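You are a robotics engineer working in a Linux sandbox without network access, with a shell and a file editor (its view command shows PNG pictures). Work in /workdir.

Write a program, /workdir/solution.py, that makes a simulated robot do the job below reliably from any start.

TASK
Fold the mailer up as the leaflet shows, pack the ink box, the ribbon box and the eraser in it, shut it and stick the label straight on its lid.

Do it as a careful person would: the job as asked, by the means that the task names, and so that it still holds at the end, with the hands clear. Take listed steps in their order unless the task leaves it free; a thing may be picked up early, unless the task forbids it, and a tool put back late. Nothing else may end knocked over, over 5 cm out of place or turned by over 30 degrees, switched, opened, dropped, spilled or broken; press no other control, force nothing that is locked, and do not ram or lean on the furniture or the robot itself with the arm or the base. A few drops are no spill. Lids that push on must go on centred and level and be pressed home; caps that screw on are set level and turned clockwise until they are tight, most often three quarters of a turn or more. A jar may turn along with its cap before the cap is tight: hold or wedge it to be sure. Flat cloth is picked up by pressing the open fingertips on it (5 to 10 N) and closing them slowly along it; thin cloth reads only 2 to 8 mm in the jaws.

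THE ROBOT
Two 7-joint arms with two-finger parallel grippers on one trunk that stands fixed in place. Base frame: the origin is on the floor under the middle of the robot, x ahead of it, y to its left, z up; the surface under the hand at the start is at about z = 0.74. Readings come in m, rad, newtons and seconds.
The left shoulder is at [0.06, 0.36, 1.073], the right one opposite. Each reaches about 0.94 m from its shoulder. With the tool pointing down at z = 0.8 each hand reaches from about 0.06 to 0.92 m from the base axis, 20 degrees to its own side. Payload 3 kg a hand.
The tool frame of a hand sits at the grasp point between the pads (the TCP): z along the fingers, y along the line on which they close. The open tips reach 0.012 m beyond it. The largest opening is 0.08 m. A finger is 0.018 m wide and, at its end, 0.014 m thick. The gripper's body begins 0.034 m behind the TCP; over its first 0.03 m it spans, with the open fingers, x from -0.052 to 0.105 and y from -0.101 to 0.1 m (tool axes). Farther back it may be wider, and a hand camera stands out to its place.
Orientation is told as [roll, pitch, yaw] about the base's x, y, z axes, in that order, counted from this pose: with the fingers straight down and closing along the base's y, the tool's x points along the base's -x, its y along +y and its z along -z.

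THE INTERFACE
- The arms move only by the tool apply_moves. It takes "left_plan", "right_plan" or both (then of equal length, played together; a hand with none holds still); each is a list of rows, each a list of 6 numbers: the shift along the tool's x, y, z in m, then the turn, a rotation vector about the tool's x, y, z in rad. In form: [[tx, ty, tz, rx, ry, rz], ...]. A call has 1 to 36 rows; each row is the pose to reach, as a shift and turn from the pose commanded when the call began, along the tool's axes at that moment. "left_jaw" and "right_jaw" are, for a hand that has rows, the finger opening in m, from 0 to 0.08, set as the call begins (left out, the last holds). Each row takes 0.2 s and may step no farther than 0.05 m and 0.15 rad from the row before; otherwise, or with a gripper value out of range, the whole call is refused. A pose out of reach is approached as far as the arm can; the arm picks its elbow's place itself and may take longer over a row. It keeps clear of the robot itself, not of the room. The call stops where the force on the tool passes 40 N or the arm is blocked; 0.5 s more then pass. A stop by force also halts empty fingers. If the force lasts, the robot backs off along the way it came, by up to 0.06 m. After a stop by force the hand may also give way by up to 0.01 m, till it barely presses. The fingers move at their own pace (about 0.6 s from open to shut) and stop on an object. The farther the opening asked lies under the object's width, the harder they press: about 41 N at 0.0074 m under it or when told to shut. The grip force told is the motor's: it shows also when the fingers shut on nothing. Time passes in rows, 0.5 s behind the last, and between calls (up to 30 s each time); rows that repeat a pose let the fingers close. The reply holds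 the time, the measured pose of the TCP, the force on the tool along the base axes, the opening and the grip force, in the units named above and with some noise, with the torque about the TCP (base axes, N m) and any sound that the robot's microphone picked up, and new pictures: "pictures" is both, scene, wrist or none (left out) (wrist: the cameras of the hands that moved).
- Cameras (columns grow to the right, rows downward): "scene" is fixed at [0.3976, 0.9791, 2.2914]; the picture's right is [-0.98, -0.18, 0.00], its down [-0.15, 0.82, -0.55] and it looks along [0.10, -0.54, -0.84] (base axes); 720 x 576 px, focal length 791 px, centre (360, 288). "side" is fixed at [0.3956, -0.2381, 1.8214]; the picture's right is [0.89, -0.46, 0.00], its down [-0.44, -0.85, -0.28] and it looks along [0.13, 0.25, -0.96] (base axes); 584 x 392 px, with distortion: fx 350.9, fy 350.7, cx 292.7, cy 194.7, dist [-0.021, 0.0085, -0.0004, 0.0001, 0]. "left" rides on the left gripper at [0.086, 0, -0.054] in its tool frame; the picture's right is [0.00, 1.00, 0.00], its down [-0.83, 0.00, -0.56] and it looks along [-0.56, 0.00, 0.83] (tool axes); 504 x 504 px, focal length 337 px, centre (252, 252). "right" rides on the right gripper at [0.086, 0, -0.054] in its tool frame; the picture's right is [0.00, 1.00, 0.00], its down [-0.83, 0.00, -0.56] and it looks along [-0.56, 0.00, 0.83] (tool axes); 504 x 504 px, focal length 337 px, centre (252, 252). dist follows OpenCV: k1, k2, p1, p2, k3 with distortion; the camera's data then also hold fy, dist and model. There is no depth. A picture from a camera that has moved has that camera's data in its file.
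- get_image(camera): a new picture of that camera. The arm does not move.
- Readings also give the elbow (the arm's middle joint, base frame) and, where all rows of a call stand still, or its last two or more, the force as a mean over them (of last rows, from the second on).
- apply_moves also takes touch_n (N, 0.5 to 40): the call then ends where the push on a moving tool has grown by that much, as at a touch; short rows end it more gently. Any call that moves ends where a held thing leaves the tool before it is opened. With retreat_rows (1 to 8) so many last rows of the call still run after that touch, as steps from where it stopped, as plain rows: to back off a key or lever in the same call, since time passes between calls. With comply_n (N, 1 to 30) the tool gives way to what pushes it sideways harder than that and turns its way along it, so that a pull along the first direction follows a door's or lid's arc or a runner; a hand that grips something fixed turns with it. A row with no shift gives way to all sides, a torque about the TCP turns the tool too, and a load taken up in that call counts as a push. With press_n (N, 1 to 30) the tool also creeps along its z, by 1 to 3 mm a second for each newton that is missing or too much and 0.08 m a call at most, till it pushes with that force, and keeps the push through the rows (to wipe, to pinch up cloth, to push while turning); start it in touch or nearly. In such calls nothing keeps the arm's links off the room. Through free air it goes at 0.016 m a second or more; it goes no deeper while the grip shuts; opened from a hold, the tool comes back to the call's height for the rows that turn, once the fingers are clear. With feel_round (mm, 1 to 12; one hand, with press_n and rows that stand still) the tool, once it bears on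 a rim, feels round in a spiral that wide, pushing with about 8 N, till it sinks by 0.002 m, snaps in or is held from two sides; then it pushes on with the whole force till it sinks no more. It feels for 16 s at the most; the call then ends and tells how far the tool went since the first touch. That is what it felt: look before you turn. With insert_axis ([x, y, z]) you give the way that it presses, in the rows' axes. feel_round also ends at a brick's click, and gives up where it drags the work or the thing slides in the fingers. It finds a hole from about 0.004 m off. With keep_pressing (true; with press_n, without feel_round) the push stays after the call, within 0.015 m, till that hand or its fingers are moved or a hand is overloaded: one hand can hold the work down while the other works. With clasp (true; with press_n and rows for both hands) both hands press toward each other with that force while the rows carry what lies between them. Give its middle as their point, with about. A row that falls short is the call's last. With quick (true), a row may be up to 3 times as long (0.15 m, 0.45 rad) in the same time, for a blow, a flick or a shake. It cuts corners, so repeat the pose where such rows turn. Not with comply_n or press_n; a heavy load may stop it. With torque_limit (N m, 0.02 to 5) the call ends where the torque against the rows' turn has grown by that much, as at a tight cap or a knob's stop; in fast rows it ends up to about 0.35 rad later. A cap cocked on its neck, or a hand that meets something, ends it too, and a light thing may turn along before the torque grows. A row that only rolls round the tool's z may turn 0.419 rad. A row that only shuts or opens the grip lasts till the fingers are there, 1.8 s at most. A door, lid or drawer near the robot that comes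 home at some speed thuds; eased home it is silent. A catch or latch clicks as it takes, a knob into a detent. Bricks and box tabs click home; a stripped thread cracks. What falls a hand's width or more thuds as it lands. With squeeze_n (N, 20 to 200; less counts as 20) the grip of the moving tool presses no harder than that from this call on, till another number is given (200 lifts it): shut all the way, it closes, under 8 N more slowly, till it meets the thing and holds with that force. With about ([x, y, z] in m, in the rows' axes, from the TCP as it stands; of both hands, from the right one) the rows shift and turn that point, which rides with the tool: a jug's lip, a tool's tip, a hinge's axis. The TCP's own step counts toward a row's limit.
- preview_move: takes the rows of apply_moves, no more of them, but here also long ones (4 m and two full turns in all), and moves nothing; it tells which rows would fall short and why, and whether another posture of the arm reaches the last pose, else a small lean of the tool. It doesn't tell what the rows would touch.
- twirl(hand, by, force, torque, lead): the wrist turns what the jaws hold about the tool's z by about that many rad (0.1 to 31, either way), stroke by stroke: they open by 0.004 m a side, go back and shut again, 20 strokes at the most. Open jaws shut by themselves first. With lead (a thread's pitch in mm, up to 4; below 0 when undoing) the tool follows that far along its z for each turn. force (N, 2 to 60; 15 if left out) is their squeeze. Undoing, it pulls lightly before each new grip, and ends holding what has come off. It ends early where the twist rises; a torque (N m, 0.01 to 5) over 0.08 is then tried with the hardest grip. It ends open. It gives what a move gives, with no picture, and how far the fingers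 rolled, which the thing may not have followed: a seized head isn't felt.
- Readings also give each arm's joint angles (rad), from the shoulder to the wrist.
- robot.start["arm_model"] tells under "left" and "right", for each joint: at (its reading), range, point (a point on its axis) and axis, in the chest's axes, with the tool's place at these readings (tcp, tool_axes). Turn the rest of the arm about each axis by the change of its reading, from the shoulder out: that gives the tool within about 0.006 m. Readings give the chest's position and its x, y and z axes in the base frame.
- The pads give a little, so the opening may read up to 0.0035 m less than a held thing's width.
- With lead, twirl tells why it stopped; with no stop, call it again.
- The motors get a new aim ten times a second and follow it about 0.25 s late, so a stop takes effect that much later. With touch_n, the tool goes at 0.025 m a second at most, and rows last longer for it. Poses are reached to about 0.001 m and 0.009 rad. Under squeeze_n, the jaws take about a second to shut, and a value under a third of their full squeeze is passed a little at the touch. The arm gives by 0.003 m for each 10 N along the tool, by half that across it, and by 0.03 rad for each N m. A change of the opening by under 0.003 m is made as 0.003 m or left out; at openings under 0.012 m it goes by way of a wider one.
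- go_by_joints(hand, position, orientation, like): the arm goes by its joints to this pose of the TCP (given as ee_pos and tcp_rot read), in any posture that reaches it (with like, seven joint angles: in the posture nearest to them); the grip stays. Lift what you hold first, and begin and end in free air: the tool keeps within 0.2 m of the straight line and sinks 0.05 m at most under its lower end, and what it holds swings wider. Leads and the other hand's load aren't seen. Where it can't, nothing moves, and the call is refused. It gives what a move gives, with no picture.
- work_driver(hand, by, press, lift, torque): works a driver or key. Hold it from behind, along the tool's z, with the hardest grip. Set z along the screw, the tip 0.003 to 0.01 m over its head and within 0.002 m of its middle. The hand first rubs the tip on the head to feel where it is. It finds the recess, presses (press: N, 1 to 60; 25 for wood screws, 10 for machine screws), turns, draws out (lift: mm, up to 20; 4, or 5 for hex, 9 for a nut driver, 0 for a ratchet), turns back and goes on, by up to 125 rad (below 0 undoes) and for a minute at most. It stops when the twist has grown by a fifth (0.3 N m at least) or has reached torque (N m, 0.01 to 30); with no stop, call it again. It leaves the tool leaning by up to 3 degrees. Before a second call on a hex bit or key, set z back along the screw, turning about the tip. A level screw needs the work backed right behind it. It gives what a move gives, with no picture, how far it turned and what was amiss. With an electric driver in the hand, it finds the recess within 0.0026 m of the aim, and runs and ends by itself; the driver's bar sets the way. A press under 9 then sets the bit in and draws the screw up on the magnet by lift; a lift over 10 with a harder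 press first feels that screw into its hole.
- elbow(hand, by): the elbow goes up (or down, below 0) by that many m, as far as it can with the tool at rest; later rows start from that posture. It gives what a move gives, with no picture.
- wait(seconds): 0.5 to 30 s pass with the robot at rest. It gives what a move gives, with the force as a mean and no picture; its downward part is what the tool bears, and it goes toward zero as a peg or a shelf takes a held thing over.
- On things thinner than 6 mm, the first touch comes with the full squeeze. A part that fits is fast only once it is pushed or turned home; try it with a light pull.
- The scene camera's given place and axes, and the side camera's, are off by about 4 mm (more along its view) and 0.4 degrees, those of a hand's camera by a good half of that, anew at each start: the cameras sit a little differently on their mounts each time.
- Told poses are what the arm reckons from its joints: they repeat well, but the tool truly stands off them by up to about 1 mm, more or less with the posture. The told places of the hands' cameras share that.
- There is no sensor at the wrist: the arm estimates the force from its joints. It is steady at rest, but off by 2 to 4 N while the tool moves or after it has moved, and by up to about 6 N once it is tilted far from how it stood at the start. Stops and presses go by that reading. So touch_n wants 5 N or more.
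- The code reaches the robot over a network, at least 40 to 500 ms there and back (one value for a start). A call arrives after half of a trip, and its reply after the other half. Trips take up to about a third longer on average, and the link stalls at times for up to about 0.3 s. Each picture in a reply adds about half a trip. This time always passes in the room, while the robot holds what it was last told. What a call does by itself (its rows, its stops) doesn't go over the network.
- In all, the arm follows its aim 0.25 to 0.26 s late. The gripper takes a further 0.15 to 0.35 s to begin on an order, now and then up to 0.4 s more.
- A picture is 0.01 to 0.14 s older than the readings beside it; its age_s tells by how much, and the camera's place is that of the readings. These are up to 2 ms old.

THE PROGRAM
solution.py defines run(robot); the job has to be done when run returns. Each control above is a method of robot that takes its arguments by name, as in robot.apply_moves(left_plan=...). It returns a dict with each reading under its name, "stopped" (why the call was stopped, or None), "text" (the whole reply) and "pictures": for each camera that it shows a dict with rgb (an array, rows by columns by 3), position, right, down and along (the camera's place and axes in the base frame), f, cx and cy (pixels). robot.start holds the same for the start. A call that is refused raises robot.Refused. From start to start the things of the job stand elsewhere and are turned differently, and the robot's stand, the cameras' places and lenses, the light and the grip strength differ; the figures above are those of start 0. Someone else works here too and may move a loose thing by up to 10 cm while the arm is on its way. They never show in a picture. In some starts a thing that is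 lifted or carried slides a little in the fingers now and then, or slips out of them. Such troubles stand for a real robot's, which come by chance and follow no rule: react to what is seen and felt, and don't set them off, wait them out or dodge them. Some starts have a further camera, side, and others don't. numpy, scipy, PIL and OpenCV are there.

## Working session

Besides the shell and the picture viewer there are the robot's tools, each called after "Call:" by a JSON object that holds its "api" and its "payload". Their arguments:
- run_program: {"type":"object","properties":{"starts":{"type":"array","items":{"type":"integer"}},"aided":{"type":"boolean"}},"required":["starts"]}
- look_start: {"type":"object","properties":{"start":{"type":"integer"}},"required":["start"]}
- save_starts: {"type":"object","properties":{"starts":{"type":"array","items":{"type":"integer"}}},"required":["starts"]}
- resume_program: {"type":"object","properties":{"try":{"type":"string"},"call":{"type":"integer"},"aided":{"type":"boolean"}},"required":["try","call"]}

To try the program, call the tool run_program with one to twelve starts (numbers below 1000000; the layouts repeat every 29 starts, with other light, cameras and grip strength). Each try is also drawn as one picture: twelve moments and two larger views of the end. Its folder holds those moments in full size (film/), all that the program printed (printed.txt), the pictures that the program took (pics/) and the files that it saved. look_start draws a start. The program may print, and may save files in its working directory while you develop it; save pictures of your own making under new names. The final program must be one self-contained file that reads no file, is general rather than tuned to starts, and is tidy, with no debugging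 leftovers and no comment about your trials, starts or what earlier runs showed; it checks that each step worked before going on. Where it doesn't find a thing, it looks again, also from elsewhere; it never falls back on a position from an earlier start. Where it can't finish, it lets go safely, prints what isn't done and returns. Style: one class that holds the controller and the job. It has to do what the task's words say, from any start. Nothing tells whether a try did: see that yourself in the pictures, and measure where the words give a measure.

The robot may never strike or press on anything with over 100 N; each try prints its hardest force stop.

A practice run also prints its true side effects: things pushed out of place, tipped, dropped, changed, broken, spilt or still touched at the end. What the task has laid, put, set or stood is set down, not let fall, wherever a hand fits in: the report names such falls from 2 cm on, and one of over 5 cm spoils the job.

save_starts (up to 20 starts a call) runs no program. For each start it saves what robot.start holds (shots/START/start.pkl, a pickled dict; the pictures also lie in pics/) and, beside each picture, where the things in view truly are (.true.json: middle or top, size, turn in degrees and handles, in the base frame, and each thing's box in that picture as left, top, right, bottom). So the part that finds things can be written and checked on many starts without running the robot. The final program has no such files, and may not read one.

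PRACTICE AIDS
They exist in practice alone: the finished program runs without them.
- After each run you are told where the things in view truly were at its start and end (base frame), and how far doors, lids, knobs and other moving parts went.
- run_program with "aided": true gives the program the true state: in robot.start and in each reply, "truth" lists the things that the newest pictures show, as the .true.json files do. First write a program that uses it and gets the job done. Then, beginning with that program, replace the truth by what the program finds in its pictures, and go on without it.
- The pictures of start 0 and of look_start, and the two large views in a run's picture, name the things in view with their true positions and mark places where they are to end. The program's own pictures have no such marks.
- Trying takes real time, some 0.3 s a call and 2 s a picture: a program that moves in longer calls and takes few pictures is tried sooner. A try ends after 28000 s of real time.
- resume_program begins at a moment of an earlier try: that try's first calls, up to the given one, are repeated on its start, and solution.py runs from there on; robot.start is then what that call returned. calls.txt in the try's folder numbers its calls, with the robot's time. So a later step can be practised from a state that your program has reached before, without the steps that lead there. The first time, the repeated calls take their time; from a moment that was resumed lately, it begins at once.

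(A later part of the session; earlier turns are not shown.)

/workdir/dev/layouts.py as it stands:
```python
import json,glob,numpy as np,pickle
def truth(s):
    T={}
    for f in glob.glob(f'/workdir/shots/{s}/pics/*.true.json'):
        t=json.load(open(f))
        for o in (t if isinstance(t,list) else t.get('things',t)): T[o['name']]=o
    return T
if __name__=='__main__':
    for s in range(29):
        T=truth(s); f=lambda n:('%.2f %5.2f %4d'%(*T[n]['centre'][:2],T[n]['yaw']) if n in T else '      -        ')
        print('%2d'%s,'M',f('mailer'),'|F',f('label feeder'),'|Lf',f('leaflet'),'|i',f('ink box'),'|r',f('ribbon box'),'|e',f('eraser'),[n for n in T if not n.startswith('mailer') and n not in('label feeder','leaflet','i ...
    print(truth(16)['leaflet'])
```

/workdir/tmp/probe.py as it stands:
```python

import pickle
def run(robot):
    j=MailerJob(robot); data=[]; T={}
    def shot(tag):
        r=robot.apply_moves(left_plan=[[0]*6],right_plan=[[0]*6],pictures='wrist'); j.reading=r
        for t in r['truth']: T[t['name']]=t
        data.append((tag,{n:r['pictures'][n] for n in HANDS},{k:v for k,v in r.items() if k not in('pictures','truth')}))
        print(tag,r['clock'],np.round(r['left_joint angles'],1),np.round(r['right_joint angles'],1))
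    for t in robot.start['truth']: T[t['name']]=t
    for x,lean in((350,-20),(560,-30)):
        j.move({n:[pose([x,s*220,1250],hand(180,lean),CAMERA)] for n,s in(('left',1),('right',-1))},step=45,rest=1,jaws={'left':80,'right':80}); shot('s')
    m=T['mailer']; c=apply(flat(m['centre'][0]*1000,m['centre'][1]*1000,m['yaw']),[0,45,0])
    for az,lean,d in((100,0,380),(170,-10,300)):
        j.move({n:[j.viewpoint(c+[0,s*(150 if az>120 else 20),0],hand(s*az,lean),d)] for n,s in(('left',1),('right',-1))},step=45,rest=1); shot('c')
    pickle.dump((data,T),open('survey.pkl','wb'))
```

```bash
cd /workdir; cat dev/mk.sh dev/probe.py dev/lg.sh dev/lc.sh; dev/lg.sh 103_start2 543 556 260
```

```text
#!/bin/bash
# usage: mk.sh 'python body of run(robot)'
cd /workdir; (cat src/*.py | sed '/^def run(robot)/,$d'; cat dev/stub.py dev/probe.py; echo "def run(robot):"; echo "$1" | sed 's/^/    /') > solution.py; python3 -m pyflakes solution.py 2>/dev/null; python3 -m py_compile solution.py
ALL=['prepare()','raise_walls()','turn_ears_in()','roll_sides()','pack_items()','shut_lid()','stick_label()']
#!/bin/bash
# usage: lg.sh run_glob from to
f=$(ls -d /workdir/runs/$1* | head -1)/log.txt
awk -F'[][]' -v a=${2:-0} -v b=${3:-9999} '$2>=a && $2<=b' $f | sed -E 's/ q[-0-9.,]+//g; s/dev\.//; s/^\[([0-9]+)\] [0-9]+s/\1/; s/ y-?0 t0\)/)/; s/ [LR][bf]e=7[4-8]//g; s/the arm would meet the other arm/arm/; s/stopped in //; s/the force on the tool passed its limit//' | cut -c1-${4:-160}
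#!/bin/bash
# compact log without latched-wall angles
/workdir/dev/lg.sh $1 $2 $3 400 | sed -E 's/ (back|front|[LR](be|fe|i|o|r))=(8[6-9]|9[0-2])//g' | grep -v -E ' (watch|overview)\.' | cut -c1-${4:-150}
543 stick_label.lay_label L(20.1,74.8,130.2) F(1,1,-3) o19.6 M(1,0,1) LAB(22,6,117 y1 t54) back=91 front=89 Lr=89 Lw=103 lid=92 Ri=92 Ro=90 Rr=87 Rw=91 tuck=88
544 stick_label.lay_label R(17.5,-22.1,72.4) F(3,-1,0) o0.4 M(2,-1,1) LAB(19,4,71 y-0 t3) back=91 front=89 Lr=89 Lw=103 lid=92 Ri=92 Ro=90 Rr=87 Rw=91 tuck=88
545 stick_label.lay_label R(17.6,-22.1,72.3) F(3,-0,1) o0.4 M(2,-1,1) LAB(19,4,71 y-0 t3) back=91 front=89 Lr=89 Lw=103 lid=92 Ri=92 Ro=90 Rr=87 Rw=91 tuck=88
546 stick_label.lay_label L(20.3,26.6,70.4) F(-3,2,-2) o19.6 M(2,-1,1) LAB(19,4,71 y-0 t3) back=91 front=89 Lr=89 Lw=103 lid=92 Ri=92 Ro=90 Rr=87 Rw=91 tuck=88
547 feel.nudge L(20.7,27.1,65.4) F(-4,-1,8) o19.4 M(2,-1,1) LAB(19,4,70 y-0 t6) back=91 front=89 Lr=89 Lw=103 lid=92 Ri=92 Ro=90 Rr=87 Rw=91 tuck=88
548 hold_down.nudge L(20.7,27.1,65.4) F(-3,1,7) o19.4 M(2,-0,1) LAB(19,4,70 y-0 t6) back=91 front=89 Lr=89 Lw=103 lid=92 Ri=92 Ro=90 Rr=87 Rw=91 tuck=88
549 lay_label.nudge R(17.7,-22.2,74.3) F(3,-1,0) o6.8 M(2,-0,1) LAB(20,3,70 y-0 t14) back=91 front=89 Lr=89 Lw=103 lid=92 Ri=92 Ro=90 Rr=87 Rw=91 tuck=88
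550 stick_label.lay_label R(18.8,-63.6,108.5) F(3,-1,0) o6.8 M(2,-0,1) LAB(20,0,59 y-0 t0) back=91 front=89 Lr=89 Lw=103 lid=92 Ri=92 Ro=90 Rr=87 Rw=91 tuck=88
551 lay_label.lift L(20.6,26.8,68.4) F(-2,1,-3) o19.6 M(2,-0,1) LAB(20,0,58 y-0 t3) back=91 front=89 Lr=89 Lw=103 lid=92 Ri=92 Ro=90 Rr=87 Rw=91 tuck=88
552 lift.settle L(21.2,26.7,125.7) F(-2,1,-2) o19.6 M(2,-0,1) LAB(20,0,58 y-0 t3) back=91 front=89 Lr=89 Lw=103 lid=92 Ri=92 Ro=90 Rr=87 Rw=91 tuck=88
553 withdraw.travel R(18.7,-63.2,118.4) F(2,0,1) o6.8 M(2,-0,1) LAB(20,0,58 y-0 t3) back=91 front=89 Lr=89 Lw=103 lid=92 Ri=92 Ro=90 Rr=87 Rw=91 tuck=88 | right hand out of reach, approached as far as the arm can: row 1 (row 1: joint 6, 7 at its end (1 is at t
```

```bash
cd /workdir; tail -12 runs/103_start2/log.txt | cut -c1-420; cat dev/stub.py; cat dev/ed.py; grep -n "526\|53[0-9]\]\|54[0-3]\]" runs/103_start2/log.txt | cut -c1-200
```

```text
[542] 1211s label_held.look L(19.9,87.6,245.0) F(-1,-1,-2) o79.7 q0.4,0.1,1.0 M(1,0,1 y-0 t0) LAB(22,6,117 y1 t54) back=91 front=89 Lr=89 Lw=103 lid=92 Ri=92 Ro=90 Rr=87 Rw=91 tuck=88
[543] 1214s stick_label.lay_label L(20.1,74.8,130.2) F(1,1,-3) o19.6 q0.4,0.2,1.2 M(1,0,1 y-0 t0) LAB(22,6,117 y1 t54) back=91 front=89 Lr=89 Lw=103 lid=92 Ri=92 Ro=90 Rr=87 Rw=91 tuck=88
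[544] 1218s stick_label.lay_label R(17.5,-22.1,72.4) F(3,-1,0) o0.4 q1.9,-2.1,-0.5 M(2,-1,1 y-0 t0) LAB(19,4,71 y-0 t3) back=91 front=89 Lr=89 Lw=103 lid=92 Ri=92 Ro=90 Rr=87 Rw=91 tuck=88
[545] 1220s stick_label.lay_label R(17.6,-22.1,72.3) F(3,-0,1) o0.4 q1.9,-2.1,-0.5 M(2,-1,1 y-0 t0) LAB(19,4,71 y-0 t3) back=91 front=89 Lr=89 Lw=103 lid=92 Ri=92 Ro=90 Rr=87 Rw=91 tuck=88
[546] 1222s stick_label.lay_label L(20.3,26.6,70.4) F(-3,2,-2) o19.6 q0.5,0.2,1.0 M(2,-1,1 y-0 t0) LAB(19,4,71 y-0 t3) back=91 front=89 Lr=89 Lw=103 lid=92 Ri=92 Ro=90 Rr=87 Rw=91 tuck=88
[547] 1224s feel.nudge L(20.7,27.1,65.4) F(-4,-1,8) o19.4 q0.5,0.2,1.0 M(2,-1,1 y-0 t0) LAB(19,4,70 y-0 t6) back=91 front=89 Lr=89 Lw=103 lid=92 Ri=92 Ro=90 Rr=87 Rw=91 tuck=88
[548] 1226s hold_down.nudge L(20.7,27.1,65.4) F(-3,1,7) o19.4 q0.5,0.2,1.0 M(2,-0,1 y-0 t0) LAB(19,4,70 y-0 t6) back=91 front=89 Lr=89 Lw=103 lid=92 Ri=92 Ro=90 Rr=87 Rw=91 tuck=88
[549] 1227s lay_label.nudge R(17.7,-22.2,74.3) F(3,-1,0) o6.8 q1.9,-2.1,-0.5 M(2,-0,1 y-0 t0) LAB(20,3,70 y-0 t14) back=91 front=89 Lr=89 Lw=103 lid=92 Ri=92 Ro=90 Rr=87 Rw=91 tuck=88
[550] 1231s stick_label.lay_label R(18.8,-63.6,108.5) F(3,-1,0) o6.8 q1.8,-2.2,-0.6 M(2,-0,1 y-0 t0) LAB(20,0,59 y-0 t0) back=91 front=89 Lr=89 Lw=103 lid=92 Ri=92 Ro=90 Rr=87 Rw=91 tuck=88
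[551] 1232s lay_label.lift L(20.6,26.8,68.4) F(-2,1,-3) o19.6 q0.5,0.2,1.0 M(2,-0,1 y-0 t0) LAB(20,0,58 y-0 t3) back=91 front=89 Lr=89 Lw=103 lid=92 Ri=92 Ro=90 Rr=87 Rw=91 tuck=88
[552] 1233s lift.settle L(21.2,26.7,125.7) F(-2,1,-2) o19.6 q0.5,0.2,1.1 M(2,-0,1 y-0 t0) LAB(20,0,58 y-0 t3) back=91 front=89 Lr=89 Lw=103 lid=92 Ri=92 Ro=90 Rr=87 Rw=91 tuck=88
[553] 1234s withdraw.travel R(18.7,-63.2,118.4) F(2,0,1) o6.8 q1.8,-2.2,-0.6 M(2,-0,1 y-0 t0) LAB(20,0,58 y-0 t3) back=91 front=89 Lr=89 Lw=103 lid=92 Ri=92 Ro=90 Rr=87 Rw=91 tuck=88 | right hand out of reach, approached as far as the arm can: row 1 (row 1: joint 6, 7 at its end (1 is at the shoulder); short by 0.021 m and 0.017 rad)


# ======================= dev stub
import os, pickle, time, sys, traceback
SH={'mailer front wall':'front','mailer back wall':'back','mailer lid':'lid','mailer tuck flap':'tuck'}
for s_ in HANDS:
    for a_,b_ in(('front ear','front ear'),('back ear','back ear'),('outer wall','outer'),('wall top','ridge'),('inner wall','inner'),('lid wing','wing')): SH[f'mailer {s_} {a_}']=f'{s_} {b_}'
def ab(n): return n if ' ' not in n else n[0].upper()+''.join(w[0] for w in n.split()[1:])
class Spy:
    def __init__(s,r):
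        s.r=r; s.start=r.start; s.Refused=r.Refused; s.n=0; s.T={}; s.now={}; s.job=None; s.f=open('log.txt','w'); s.up(r.start)
    def up(s,r):
        if 'truth' in r:
            s.now={t['name']:t for t in r['truth']}; s.moved=''
            for n in('mailer','label feeder',*ITEMS):
                if n in s.now and n in s.T:
                    d=1e3*(np.array(s.now[n]['centre'])-s.T[n]['centre'])
                    if np.linalg.norm(d)>(3 if n=='label feeder' else 14): s.moved+=f" MOVED {n} {d.round()} {wrap(s.now[n]['yaw']-s.T[n]['yaw']):.0f}"
            s.T.update(s.now)
    def line(s,r,names=HANDS):
        j=s.job; o=''
        if 'left_ee_pos' not in r: return o
        B=np.eye(4) if j.base is None else np.linalg.inv(j.base)
        for h in names:
            R=Rotation.from_euler('xyz',r[h+'_tcp_rot']).as_matrix()@hand(180); p=apply(B,1e3*np.array(r[h+'_ee_pos'])+R[:,2]*TIP); F=B[:3,:3]@r.get(h+'_mean force',r[h+'_wrist_force'])
            o+=f" {h[0].upper()}({p[0]:.1f},{p[1]:.1f},{p[2]:.1f}) F({F[0]:.0f},{F[1]:.0f},{F[2]:.0f}) o{r[h+'_opening']*1e3:.1f}{'g%.0f'%r[h+'_grasp_force'] if s.both else ''} q{r[h+'_joint angles'][2]:.1f},{r[h+'_joint angles'][4]:.1f},{r[h+'_joint angles'][5]:.1f}"
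        m=s.now.get('mailer')
        if m and j.base is not None:
            p=apply(B,1e3*np.array(m['centre'])); o+=f" M({p[0]:.0f},{p[1]:.0f},{p[2]:.0f} y{wrap(m['yaw']-heading(j.base)):.0f} t{m['tilt']})"
        t=s.now.get('label')
        if t and s.lab and j.label is not None:
            F=np.linalg.inv(j.label) if np.linalg.norm(1e3*np.array(t['centre'])-j.label[:3,3])<100 else B; p=apply(F,1e3*np.array(t['centre'])); o+=f" LAB({p[0]:.0f},{p[1]:.0f},{p[2]:.0f} y{wrap(t['yaw']+heading(F)):.0f} t{t['tilt']})"
        o+=' '+' '.join(f"{ab(SH[n])}={t['now']:.0f}" for n,t in sorted(s.now.items(),key=lambda x:SH.get(x[0],'')) if n in SH and abs(t['now'])>.7)
        o+=getattr(s,'moved','')
        if r.get('stopped'): o+=' STOP '+r['stopped'][:110]
        for l in r['text'].split('\n'):
            if any(w in l for w in('heard','short','leant','out of reach')): o+=' | '+l[:160]
        return o
    check=told=lab=both=False
    def margin(s,a):
        hs=[h for h in HANDS if h+'_plan' in a]; j=s.job
        if len(hs)!=1: return ''
        h=hs[0]; rows=np.array(a[h+'_plan']); A=j.aim[h]; d=apply(j.aim[PARTNER[h]],(0,0,-100))-apply(A,rows[-1,:3]*1000+(0,0,-100)); d[2]=0
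        if np.linalg.norm(d)>420 or abs(rows[:,:3]).max()<.008: return ''
        d=A[:3,:3].T@d/np.linalg.norm(d); o=''
        for m in(24,12):
            t=s.r.preview_move(**{h+'_plan':(rows+[*d*m/1000,0,0,0]).tolist()})['text']; s.n+=1
            if 'short by' not in t: break
            o=f' MARGIN<{m} '+re.search(r'row \d+: [^;]*',t).group(0)[:50]+f'/{len(rows)}'
        return o
    def __getattr__(s,k):
        fn=getattr(s.r,k)
        def call(**a):
            mg=s.margin(a) if k=='apply_moves' and s.check else ''
            r=fn(**a); s.n+=1; s.up(r); names=[h for h in HANDS if h+'_plan' in a or a.get('hand')==h]
            if k=='go_by_joints' and not s.told: s.told=True; s.f.write(r['text'][:300].replace('\n',' / ')+' ... '+r['text'][-200:].replace('\n',' / ')+'\n')
            fr=[f.name for f in traceback.extract_stack() if f.filename==__file__ or f.filename.endswith('solution.py')]
            fr=[f for f in fr if f not in('run','call','move','go','wrapped','<module>','ensure','<lambda>','work')]
            if s.both: names=HANDS
            s.f.write(f"[{s.n}] {r.get('clock',0):.0f}s {'.'.join(fr[-2:])}{s.line(r,names)}{mg}\n"); s.f.flush(); return r
        return call
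def dev(robot,stages,resume=None,check=False):
    spy=Spy(robot); spy.check=check; j=MailerJob(spy); spy.job=j
    if resume:
        import glob
        S=pickle.load(open(glob.glob('/workdir/runs/%s/state_%d.pkl'%resume)[0],'rb')); j.__dict__.update({k:v for k,v in S.items() if v is not None}); spy.n=resume[1]
    mf=open('marks.txt','w')
    sv=j.overview
    def overview(*a):
        V=sv(*a); pickle.dump(([{k:v for k,v in w.items() if k in('hand','told','f','cx','cy')} for w in V],spy.T),open('views_%d.pkl'%spy.n,'wb')); return V
    dv=j.develop
    def develop(name,pic):
        pickle.dump((name,pic,{k:v for k,v in j.reading.items() if k!='pictures'},{k:v for k,v in j.__dict__.items() if k in('base','angle','mount','grey','brown','items')},spy.now),open('look_%03d_%s.pkl'%(spy.n,name),'wb')); return dv(name,pic)
    j.develop=develop
    def mark(tag):
        pickle.dump({k:v for k,v in j.__dict__.items() if k not in('robot','reading') and not callable(v)},open('state_%d.pkl'%spy.n,'wb'))
        print(f'[{spy.n}] {j.reading["clock"]:.0f}s',tag,spy.line(j.reading,()),flush=True,file=mf)
    fl=j.find_label
    def find_label(): spy.lab=True; fl()
    j.find_label=find_label
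    en=j.ensure
    def ensure(*a,**k): en(*a,**k); mark('ok')
    j.ensure=ensure
    j.mark=mark; j.spy=lambda: spy
    for st in stages:
        try: (st(j) if callable(st) else eval('j.'+st))
        except RuntimeError as e: print('FAILED',st,e); mark('fail'); break
        mark(st if isinstance(st,str) else st.__name__)
def sub(f,a,b,n=1):
    f='/workdir/src/'+{'a':'a_head','b':'b_motion','c':'c_vision','d':'d_table','e':'e_fold','f':'f_finish','l':'f_label','g':'g_job'}[f]+'.py'
    s=open(f).read(); assert s.count(a)>=1,(f,a); s=s.replace(a,b) if n==0 else s.replace(a,b,n); open(f,'w').write(s)
def redef(f,name,new):
    "replaces a whole method"
    import re
    f='/workdir/src/'+{'a':'a_head','b':'b_motion','c':'c_vision','d':'d_table','e':'e_fold','f':'f_finish','l':'f_label','g':'g_job'}[f]+'.py'
    s=open(f).read(); m=re.search(r'(    @staticmethod\n)?    def %s\(.*?(?=\n    @static|\n    def |\n    # ---|\n\n\ndef |\Z)'%name,s,re.S); assert m,name
    s=s[:m.start()]+(new.strip('\n')+'\n' if new else '')+s[m.end()+(0 if new else 1):]; open(f,'w').write(s)
78:[526] 1169s find_label.look R(386.3,-37.7,210.3) F(0,2,-0) o79.6 q0.0,0.1,1.1 M(1,0,1 y-0 t0) LAB(5,0,0 y2 t0) Lbe=89 Li=91 Lo=90 Lr=89 Lw=103 Ri=92 Ro=90 Rr=87 Rw=91
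82:[530] 0s peel_label.choose_grip
83:[531] 1180s stick_label.peel_label R(388.9,-55.0,124.0) F(2,1,0) o24.1 q-0.5,-2.3,0.1 M(1,0,1 y-0 t0) LAB(1,0,0 y0 t0) Lbe=89 Li=91 Lo=90 Lr=89 Lw=103 Ri=92 Ro=90 Rr=87 Rw=91
84:[532] 1182s peel_label.settle R(387.6,-72.6,84.6) F(2,-0,0) o24.1 q-0.6,-2.7,0.2 M(1,0,1 y-0 t0) LAB(1,0,0 y0 t0) Lbe=89 Li=91 Lo=90 Lr=89 Lw=103 Ri=92 Ro=90 Rr=87 Rw=91
85:[533] 1185s stick_label.peel_label R(390.3,-58.1,68.8) F(2,-0,1) o24.1 q-0.6,-2.8,0.2 M(1,0,1 y-0 t0) LAB(1,1,6 y0 t0) Lbe=89 Li=91 Lo=90 Lr=89 Lw=103 Ri=92 Ro=90 Rr=87 Rw=91
86:[534] 1187s stick_label.peel_label R(390.2,-58.3,68.8) F(2,1,6) o0.4 q-0.6,-2.8,0.2 M(1,0,1 y-0 t0) LAB(2,-7,19 y0 t53) Lbe=89 Li=91 Lo=90 Lr=89 Lw=103 Ri=92 Ro=90 Rr=87 Rw=91
87:[535] 1191s stick_label.peel_label R(389.6,-69.2,149.4) F(3,0,-0) o0.4 q-0.1,-2.1,-0.0 M(1,0,1 y-0 t0) LAB(2,-23,66 y0 t65) Lbe=89 Li=91 Lo=90 Lr=89 Lw=103 Ri=92 Ro=90 Rr=87 Rw=91
88:[536] 1194s stick_label.peel_label R(414.7,148.9,229.4) F(2,-1,0) o0.4 q2.3,-2.8,-0.6 M(1,0,1 y-0 t0) LAB(417,158,204 y-3 t70) back=91 Lbe=89 Li=91 Lo=90 Lr=89 Lw=103 lid=92 Ro=90 Rr=87 | right han
89:[537] 1199s stick_label.label_held R(19.5,-18.6,173.6) F(3,-0,-0) o0.4 q1.7,-2.4,-0.6 M(1,0,1 y-0 t0) LAB(21,-3,152 y1 t53) back=91 front=89 Lr=89 Lw=103 lid=92 Ri=92 Ro=90 Rr=87 Rw=91 tuck=88
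90:[538] 1201s label_held.settle R(19.1,-8.8,138.8) F(3,-0,1) o0.4 q1.8,-2.3,-0.5 M(1,0,1 y-0 t0) LAB(21,7,117 y1 t53) back=91 front=89 Lr=89 Lw=103 lid=92 Ri=92 Ro=90 Rr=87 Rw=91 tuck=88
91:[539] 1206s approach.travel L(-251.6,112.1,245.7) F(-0,0,-2) o79.7 q-0.1,-0.0,1.1 M(1,0,1 y-0 t0) LAB(22,6,117 y1 t54) back=91 front=89 Lr=89 Lw=103 lid=92 Ri=92 Ro=90 Rr=87 Rw=91 tuck=88
92:[540] 1207s travel.straighten L(-251.6,112.1,245.2) F(-1,1,-2) o79.7 q0.2,0.1,1.1 M(1,0,1 y-0 t0) LAB(22,6,117 y1 t54) back=91 front=89 Lr=89 Lw=103 lid=92 Ri=92 Ro=90 Rr=87 Rw=91 tuck=88
93:[541] 1210s approach.travel L(20.1,87.6,244.9) F(-1,-1,-2) o79.7 q0.4,0.1,1.0 M(1,0,1 y-0 t0) LAB(22,6,117 y1 t54) back=91 front=89 Lr=89 Lw=103 lid=92 Ri=92 Ro=90 Rr=87 Rw=91 tuck=88
94:[542] 1211s label_held.look L(19.9,87.6,245.0) F(-1,-1,-2) o79.7 q0.4,0.1,1.0 M(1,0,1 y-0 t0) LAB(22,6,117 y1 t54) back=91 front=89 Lr=89 Lw=103 lid=92 Ri=92 Ro=90 Rr=87 Rw=91 tuck=88
95:[543] 1214s stick_label.lay_label L(20.1,74.8,130.2) F(1,1,-3) o19.6 q0.4,0.2,1.2 M(1,0,1 y-0 t0) LAB(22,6,117 y1 t54) back=91 front=89 Lr=89 Lw=103 lid=92 Ri=92 Ro=90 Rr=87 Rw=91 tuck=88
```

```bash
cd /workdir; sed -n '78,90p' runs/103_start2/log.txt | sed -E 's/ (back|front|lid|tuck|[LR](be|fe|i|o|r|w))=[0-9]+//g' | cut -c1-400; cat dev/ik.py; cat runs/103_start2/calls.txt | tail -30 | cut -c1-150
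```

```text
[526] 1169s find_label.look R(386.3,-37.7,210.3) F(0,2,-0) o79.6 q0.0,0.1,1.1 M(1,0,1 y-0 t0) LAB(5,0,0 y2 t0)
[527] 1172s choose_grip.travel R(415.2,149.3,230.5) F(-1,-0,1) o24.1 q-0.1,0.0,0.8 M(1,0,1 y-0 t0) LAB(1,0,0 y0 t0)
[528] 1174s travel.straighten R(414.2,149.5,230.6) F(-1,0,1) o24.1 q-0.1,0.0,0.8 M(1,0,1 y-0 t0) LAB(1,0,0 y0 t0)
[529] 1175s choose_grip.travel R(414.0,148.5,229.5) F(-0,2,1) o24.1 q-0.1,-0.0,0.8 M(1,0,1 y-0 t0) LAB(1,0,0 y0 t0)
[530] 0s peel_label.choose_grip
[531] 1180s stick_label.peel_label R(388.9,-55.0,124.0) F(2,1,0) o24.1 q-0.5,-2.3,0.1 M(1,0,1 y-0 t0) LAB(1,0,0 y0 t0)
[532] 1182s peel_label.settle R(387.6,-72.6,84.6) F(2,-0,0) o24.1 q-0.6,-2.7,0.2 M(1,0,1 y-0 t0) LAB(1,0,0 y0 t0)
[533] 1185s stick_label.peel_label R(390.3,-58.1,68.8) F(2,-0,1) o24.1 q-0.6,-2.8,0.2 M(1,0,1 y-0 t0) LAB(1,1,6 y0 t0)
[534] 1187s stick_label.peel_label R(390.2,-58.3,68.8) F(2,1,6) o0.4 q-0.6,-2.8,0.2 M(1,0,1 y-0 t0) LAB(2,-7,19 y0 t53)
[535] 1191s stick_label.peel_label R(389.6,-69.2,149.4) F(3,0,-0) o0.4 q-0.1,-2.1,-0.0 M(1,0,1 y-0 t0) LAB(2,-23,66 y0 t65)
[536] 1194s stick_label.peel_label R(414.7,148.9,229.4) F(2,-1,0) o0.4 q2.3,-2.8,-0.6 M(1,0,1 y-0 t0) LAB(417,158,204 y-3 t70) | right hand out of reach, approached as far as the arm can: row 10 (row 10: joint 6 at its end (1 is at the shoulder); short by 0.001 m and 0.07 rad)
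[537] 1199s stick_label.label_held R(19.5,-18.6,173.6) F(3,-0,-0) o0.4 q1.7,-2.4,-0.6 M(1,0,1 y-0 t0) LAB(21,-3,152 y1 t53)
[538] 1201s label_held.settle R(19.1,-8.8,138.8) F(3,-0,1) o0.4 q1.8,-2.3,-0.5 M(1,0,1 y-0 t0) LAB(21,7,117 y1 t53)
import sys,pickle,numpy as np
sys.path.insert(0,'/workdir/dev')
exec(open('/workdir/src/a_head.py').read().split('class MailerJob')[0])
from layouts import truth
S=pickle.load(open('/workdir/shots/16/start.pkl','rb'))
def model(h):
    m=S['arm_model'][h]; return np.array(m['point'])*1e3+[0,0,1073],np.array(m['axis']),np.array(m['at']),np.array(m['range']),np.array(m['tcp'])*1e3+[0,0,1073],np.array(m['tool_axes'])
def fkj(M,q):
    P,A,at,rg,tcp,ax=M; R=np.eye(3); t=np.zeros(3); ps=[];as_=[]
    for p0,a0,z,a in zip(P,A,at,q):
        p=R@p0+t; u=R@a0; ps.append(p); as_.append(u); Q=spin(u*(a-z)); R=Q@R; t=Q@(t-p)+p
    Rt=R@ax.T; pt=R@tcp+t+TIP*Rt[:,2]; ps=np.array(ps); as_=np.array(as_)
    return pose(pt,Rt),np.r_[np.cross(as_,pt-ps).T/300,as_.T],ps
def ik(M,T,q,iters=60,pref=None,gain=0.3):
    rg=M[3]; q=np.array(q,float)
    for i in range(iters):
        F,J,ps=fkj(M,q); e=np.r_[(T-F)[:3,3]/300,Rotation.from_matrix(T[:3,:3]@F[:3,:3].T).as_rotvec()]
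        Ji=J.T@np.linalg.inv(J@J.T+1e-4*np.eye(6))
        g=np.exp(-(q-rg[:,0])/0.25)-np.exp(-(rg[:,1]-q)/0.25); g[2]-=0.05*q[2]
        if pref is not None: g=pref-q
        d=Ji@e+(gain*(np.eye(7)-Ji@J)@g if i<iters-6 else 0); d*=min(1,0.4/abs(d).max()); q=np.clip(q+d,rg[:,0],rg[:,1])
    return q,np.linalg.norm(e),min((q-rg[:,0]).min(),(rg[:,1]-q).min()),ps
def lab(s):
    T=truth(s); t=T.get('label feeder'); l=T.get('label')
    if t is None: return None
    R=rot('z',t['yaw']); return pose(np.array(l['centre'])*1e3 if l else [*(np.array(t['centre'])*1e3+R@[0,-30,0])[:2],799],R)
if __name__=='__main__':
    M=model('right'); print(M[3].round(2).tolist()); print(fkj(M,M[2])[0].round(2))
    for s in range(29):
        L=lab(s)
        if L is None: print(s,'?'); continue
        o='%2d (%d,%d) %4d'%(s,L[0,3],L[1,3],heading(L))
        for az,slant in((0,45),(180,45),(0,30),(180,30)):
            T=L@pose([0,-50,0],rot('x',slant)@hand(az))
            o+=' ||'
            for q5 in(-2.3,2.3):
                best=(-1,None)
                for q7 in(-2.5,-.8,1):
                    for q3 in(-.6,.6):
                        q,e,m,ps=ik(M,T,[-q3,.2,q3,2,q5,.4,q7],40)
                        if e<.003 and m>best[0] and q[4]*q5>0: best=(m,q)
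                o+=' %.2f[%4.1f %4.1f %4.1f]'%(best[0],best[1][2],best[1][4],best[1][6]) if best[1] is not None else ' '*20
        print(o)
524 1166.3 s apply_moves
525 1167.6 s apply_moves
526 1168.6 s apply_moves
527 1172.4 s apply_moves
528 1173.7 s go_by_joints
529 1175.1 s apply_moves
530 1175.3 s preview_move
531 1179.9 s apply_moves
532 1181.6 s apply_moves
533 1184.9 s apply_moves
534 1187.2 s apply_moves
535 1191.1 s apply_moves
536 1194.0 s apply_moves
537 1198.6 s apply_moves
538 1200.8 s apply_moves
539 1206.0 s apply_moves
540 1207.2 s go_by_joints
541 1210.3 s apply_moves
542 1211.1 s apply_moves
543 1213.5 s apply_moves
544 1218.5 s apply_moves
545 1219.6 s apply_moves
546 1221.9 s apply_moves
547 1224.4 s apply_moves
548 1225.7 s apply_moves
549 1227.4 s apply_moves
550 1230.6 s apply_moves
551 1231.8 s apply_moves
552 1233.4 s apply_moves
553 1234.3 s apply_moves
```

```bash
cd /workdir; ls runs/103_start2/ runs/103_start2/film; python3 - <<'E'
import sys; sys.path.insert(0,'dev')
from layouts import truth
for s in range(29):
    t=truth(s)
    f=t['label feeder'] if isinstance(t,dict) else [x for x in t if x['name']=='label feeder'][0]
    print(s, [round(v,3) for v in f['centre']], f['yaw'])
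E
```

```text
runs/103_start2/:
calls.txt
film
film.png
log.txt
look_492_left.pkl
look_492_right.pkl
look_508_left.pkl
look_508_right.pkl
look_521_left.pkl
look_521_right.pkl
look_526_right.pkl
look_542_left.pkl
marks.txt
pics
printed.txt
solution.py
state_492.pkl
state_508.pkl
state_521.pkl
state_526.pkl
state_530.pkl
state_534.pkl
state_542.pkl
state_545.pkl
state_550.pkl
state_553.pkl

runs/103_start2/film:
00_1007s.png
01_1007s.png
02_1060s.png
03_1060s.png
04_1060s.png
05_1120s.png
06_1120s.png
07_1180s.png
08_1180s.png
09_1180s.png
10_1234s.png
11_1234s.png
0 [0.671, -0.29, 0.775] -115.0
1 [0.563, -0.277, 0.775] -121.0
2 [0.413, -0.294, 0.775] -88.0Traceback (most recent call last):
  File "<stdin>", line 5, in <module>
KeyError: 'label feeder'
```

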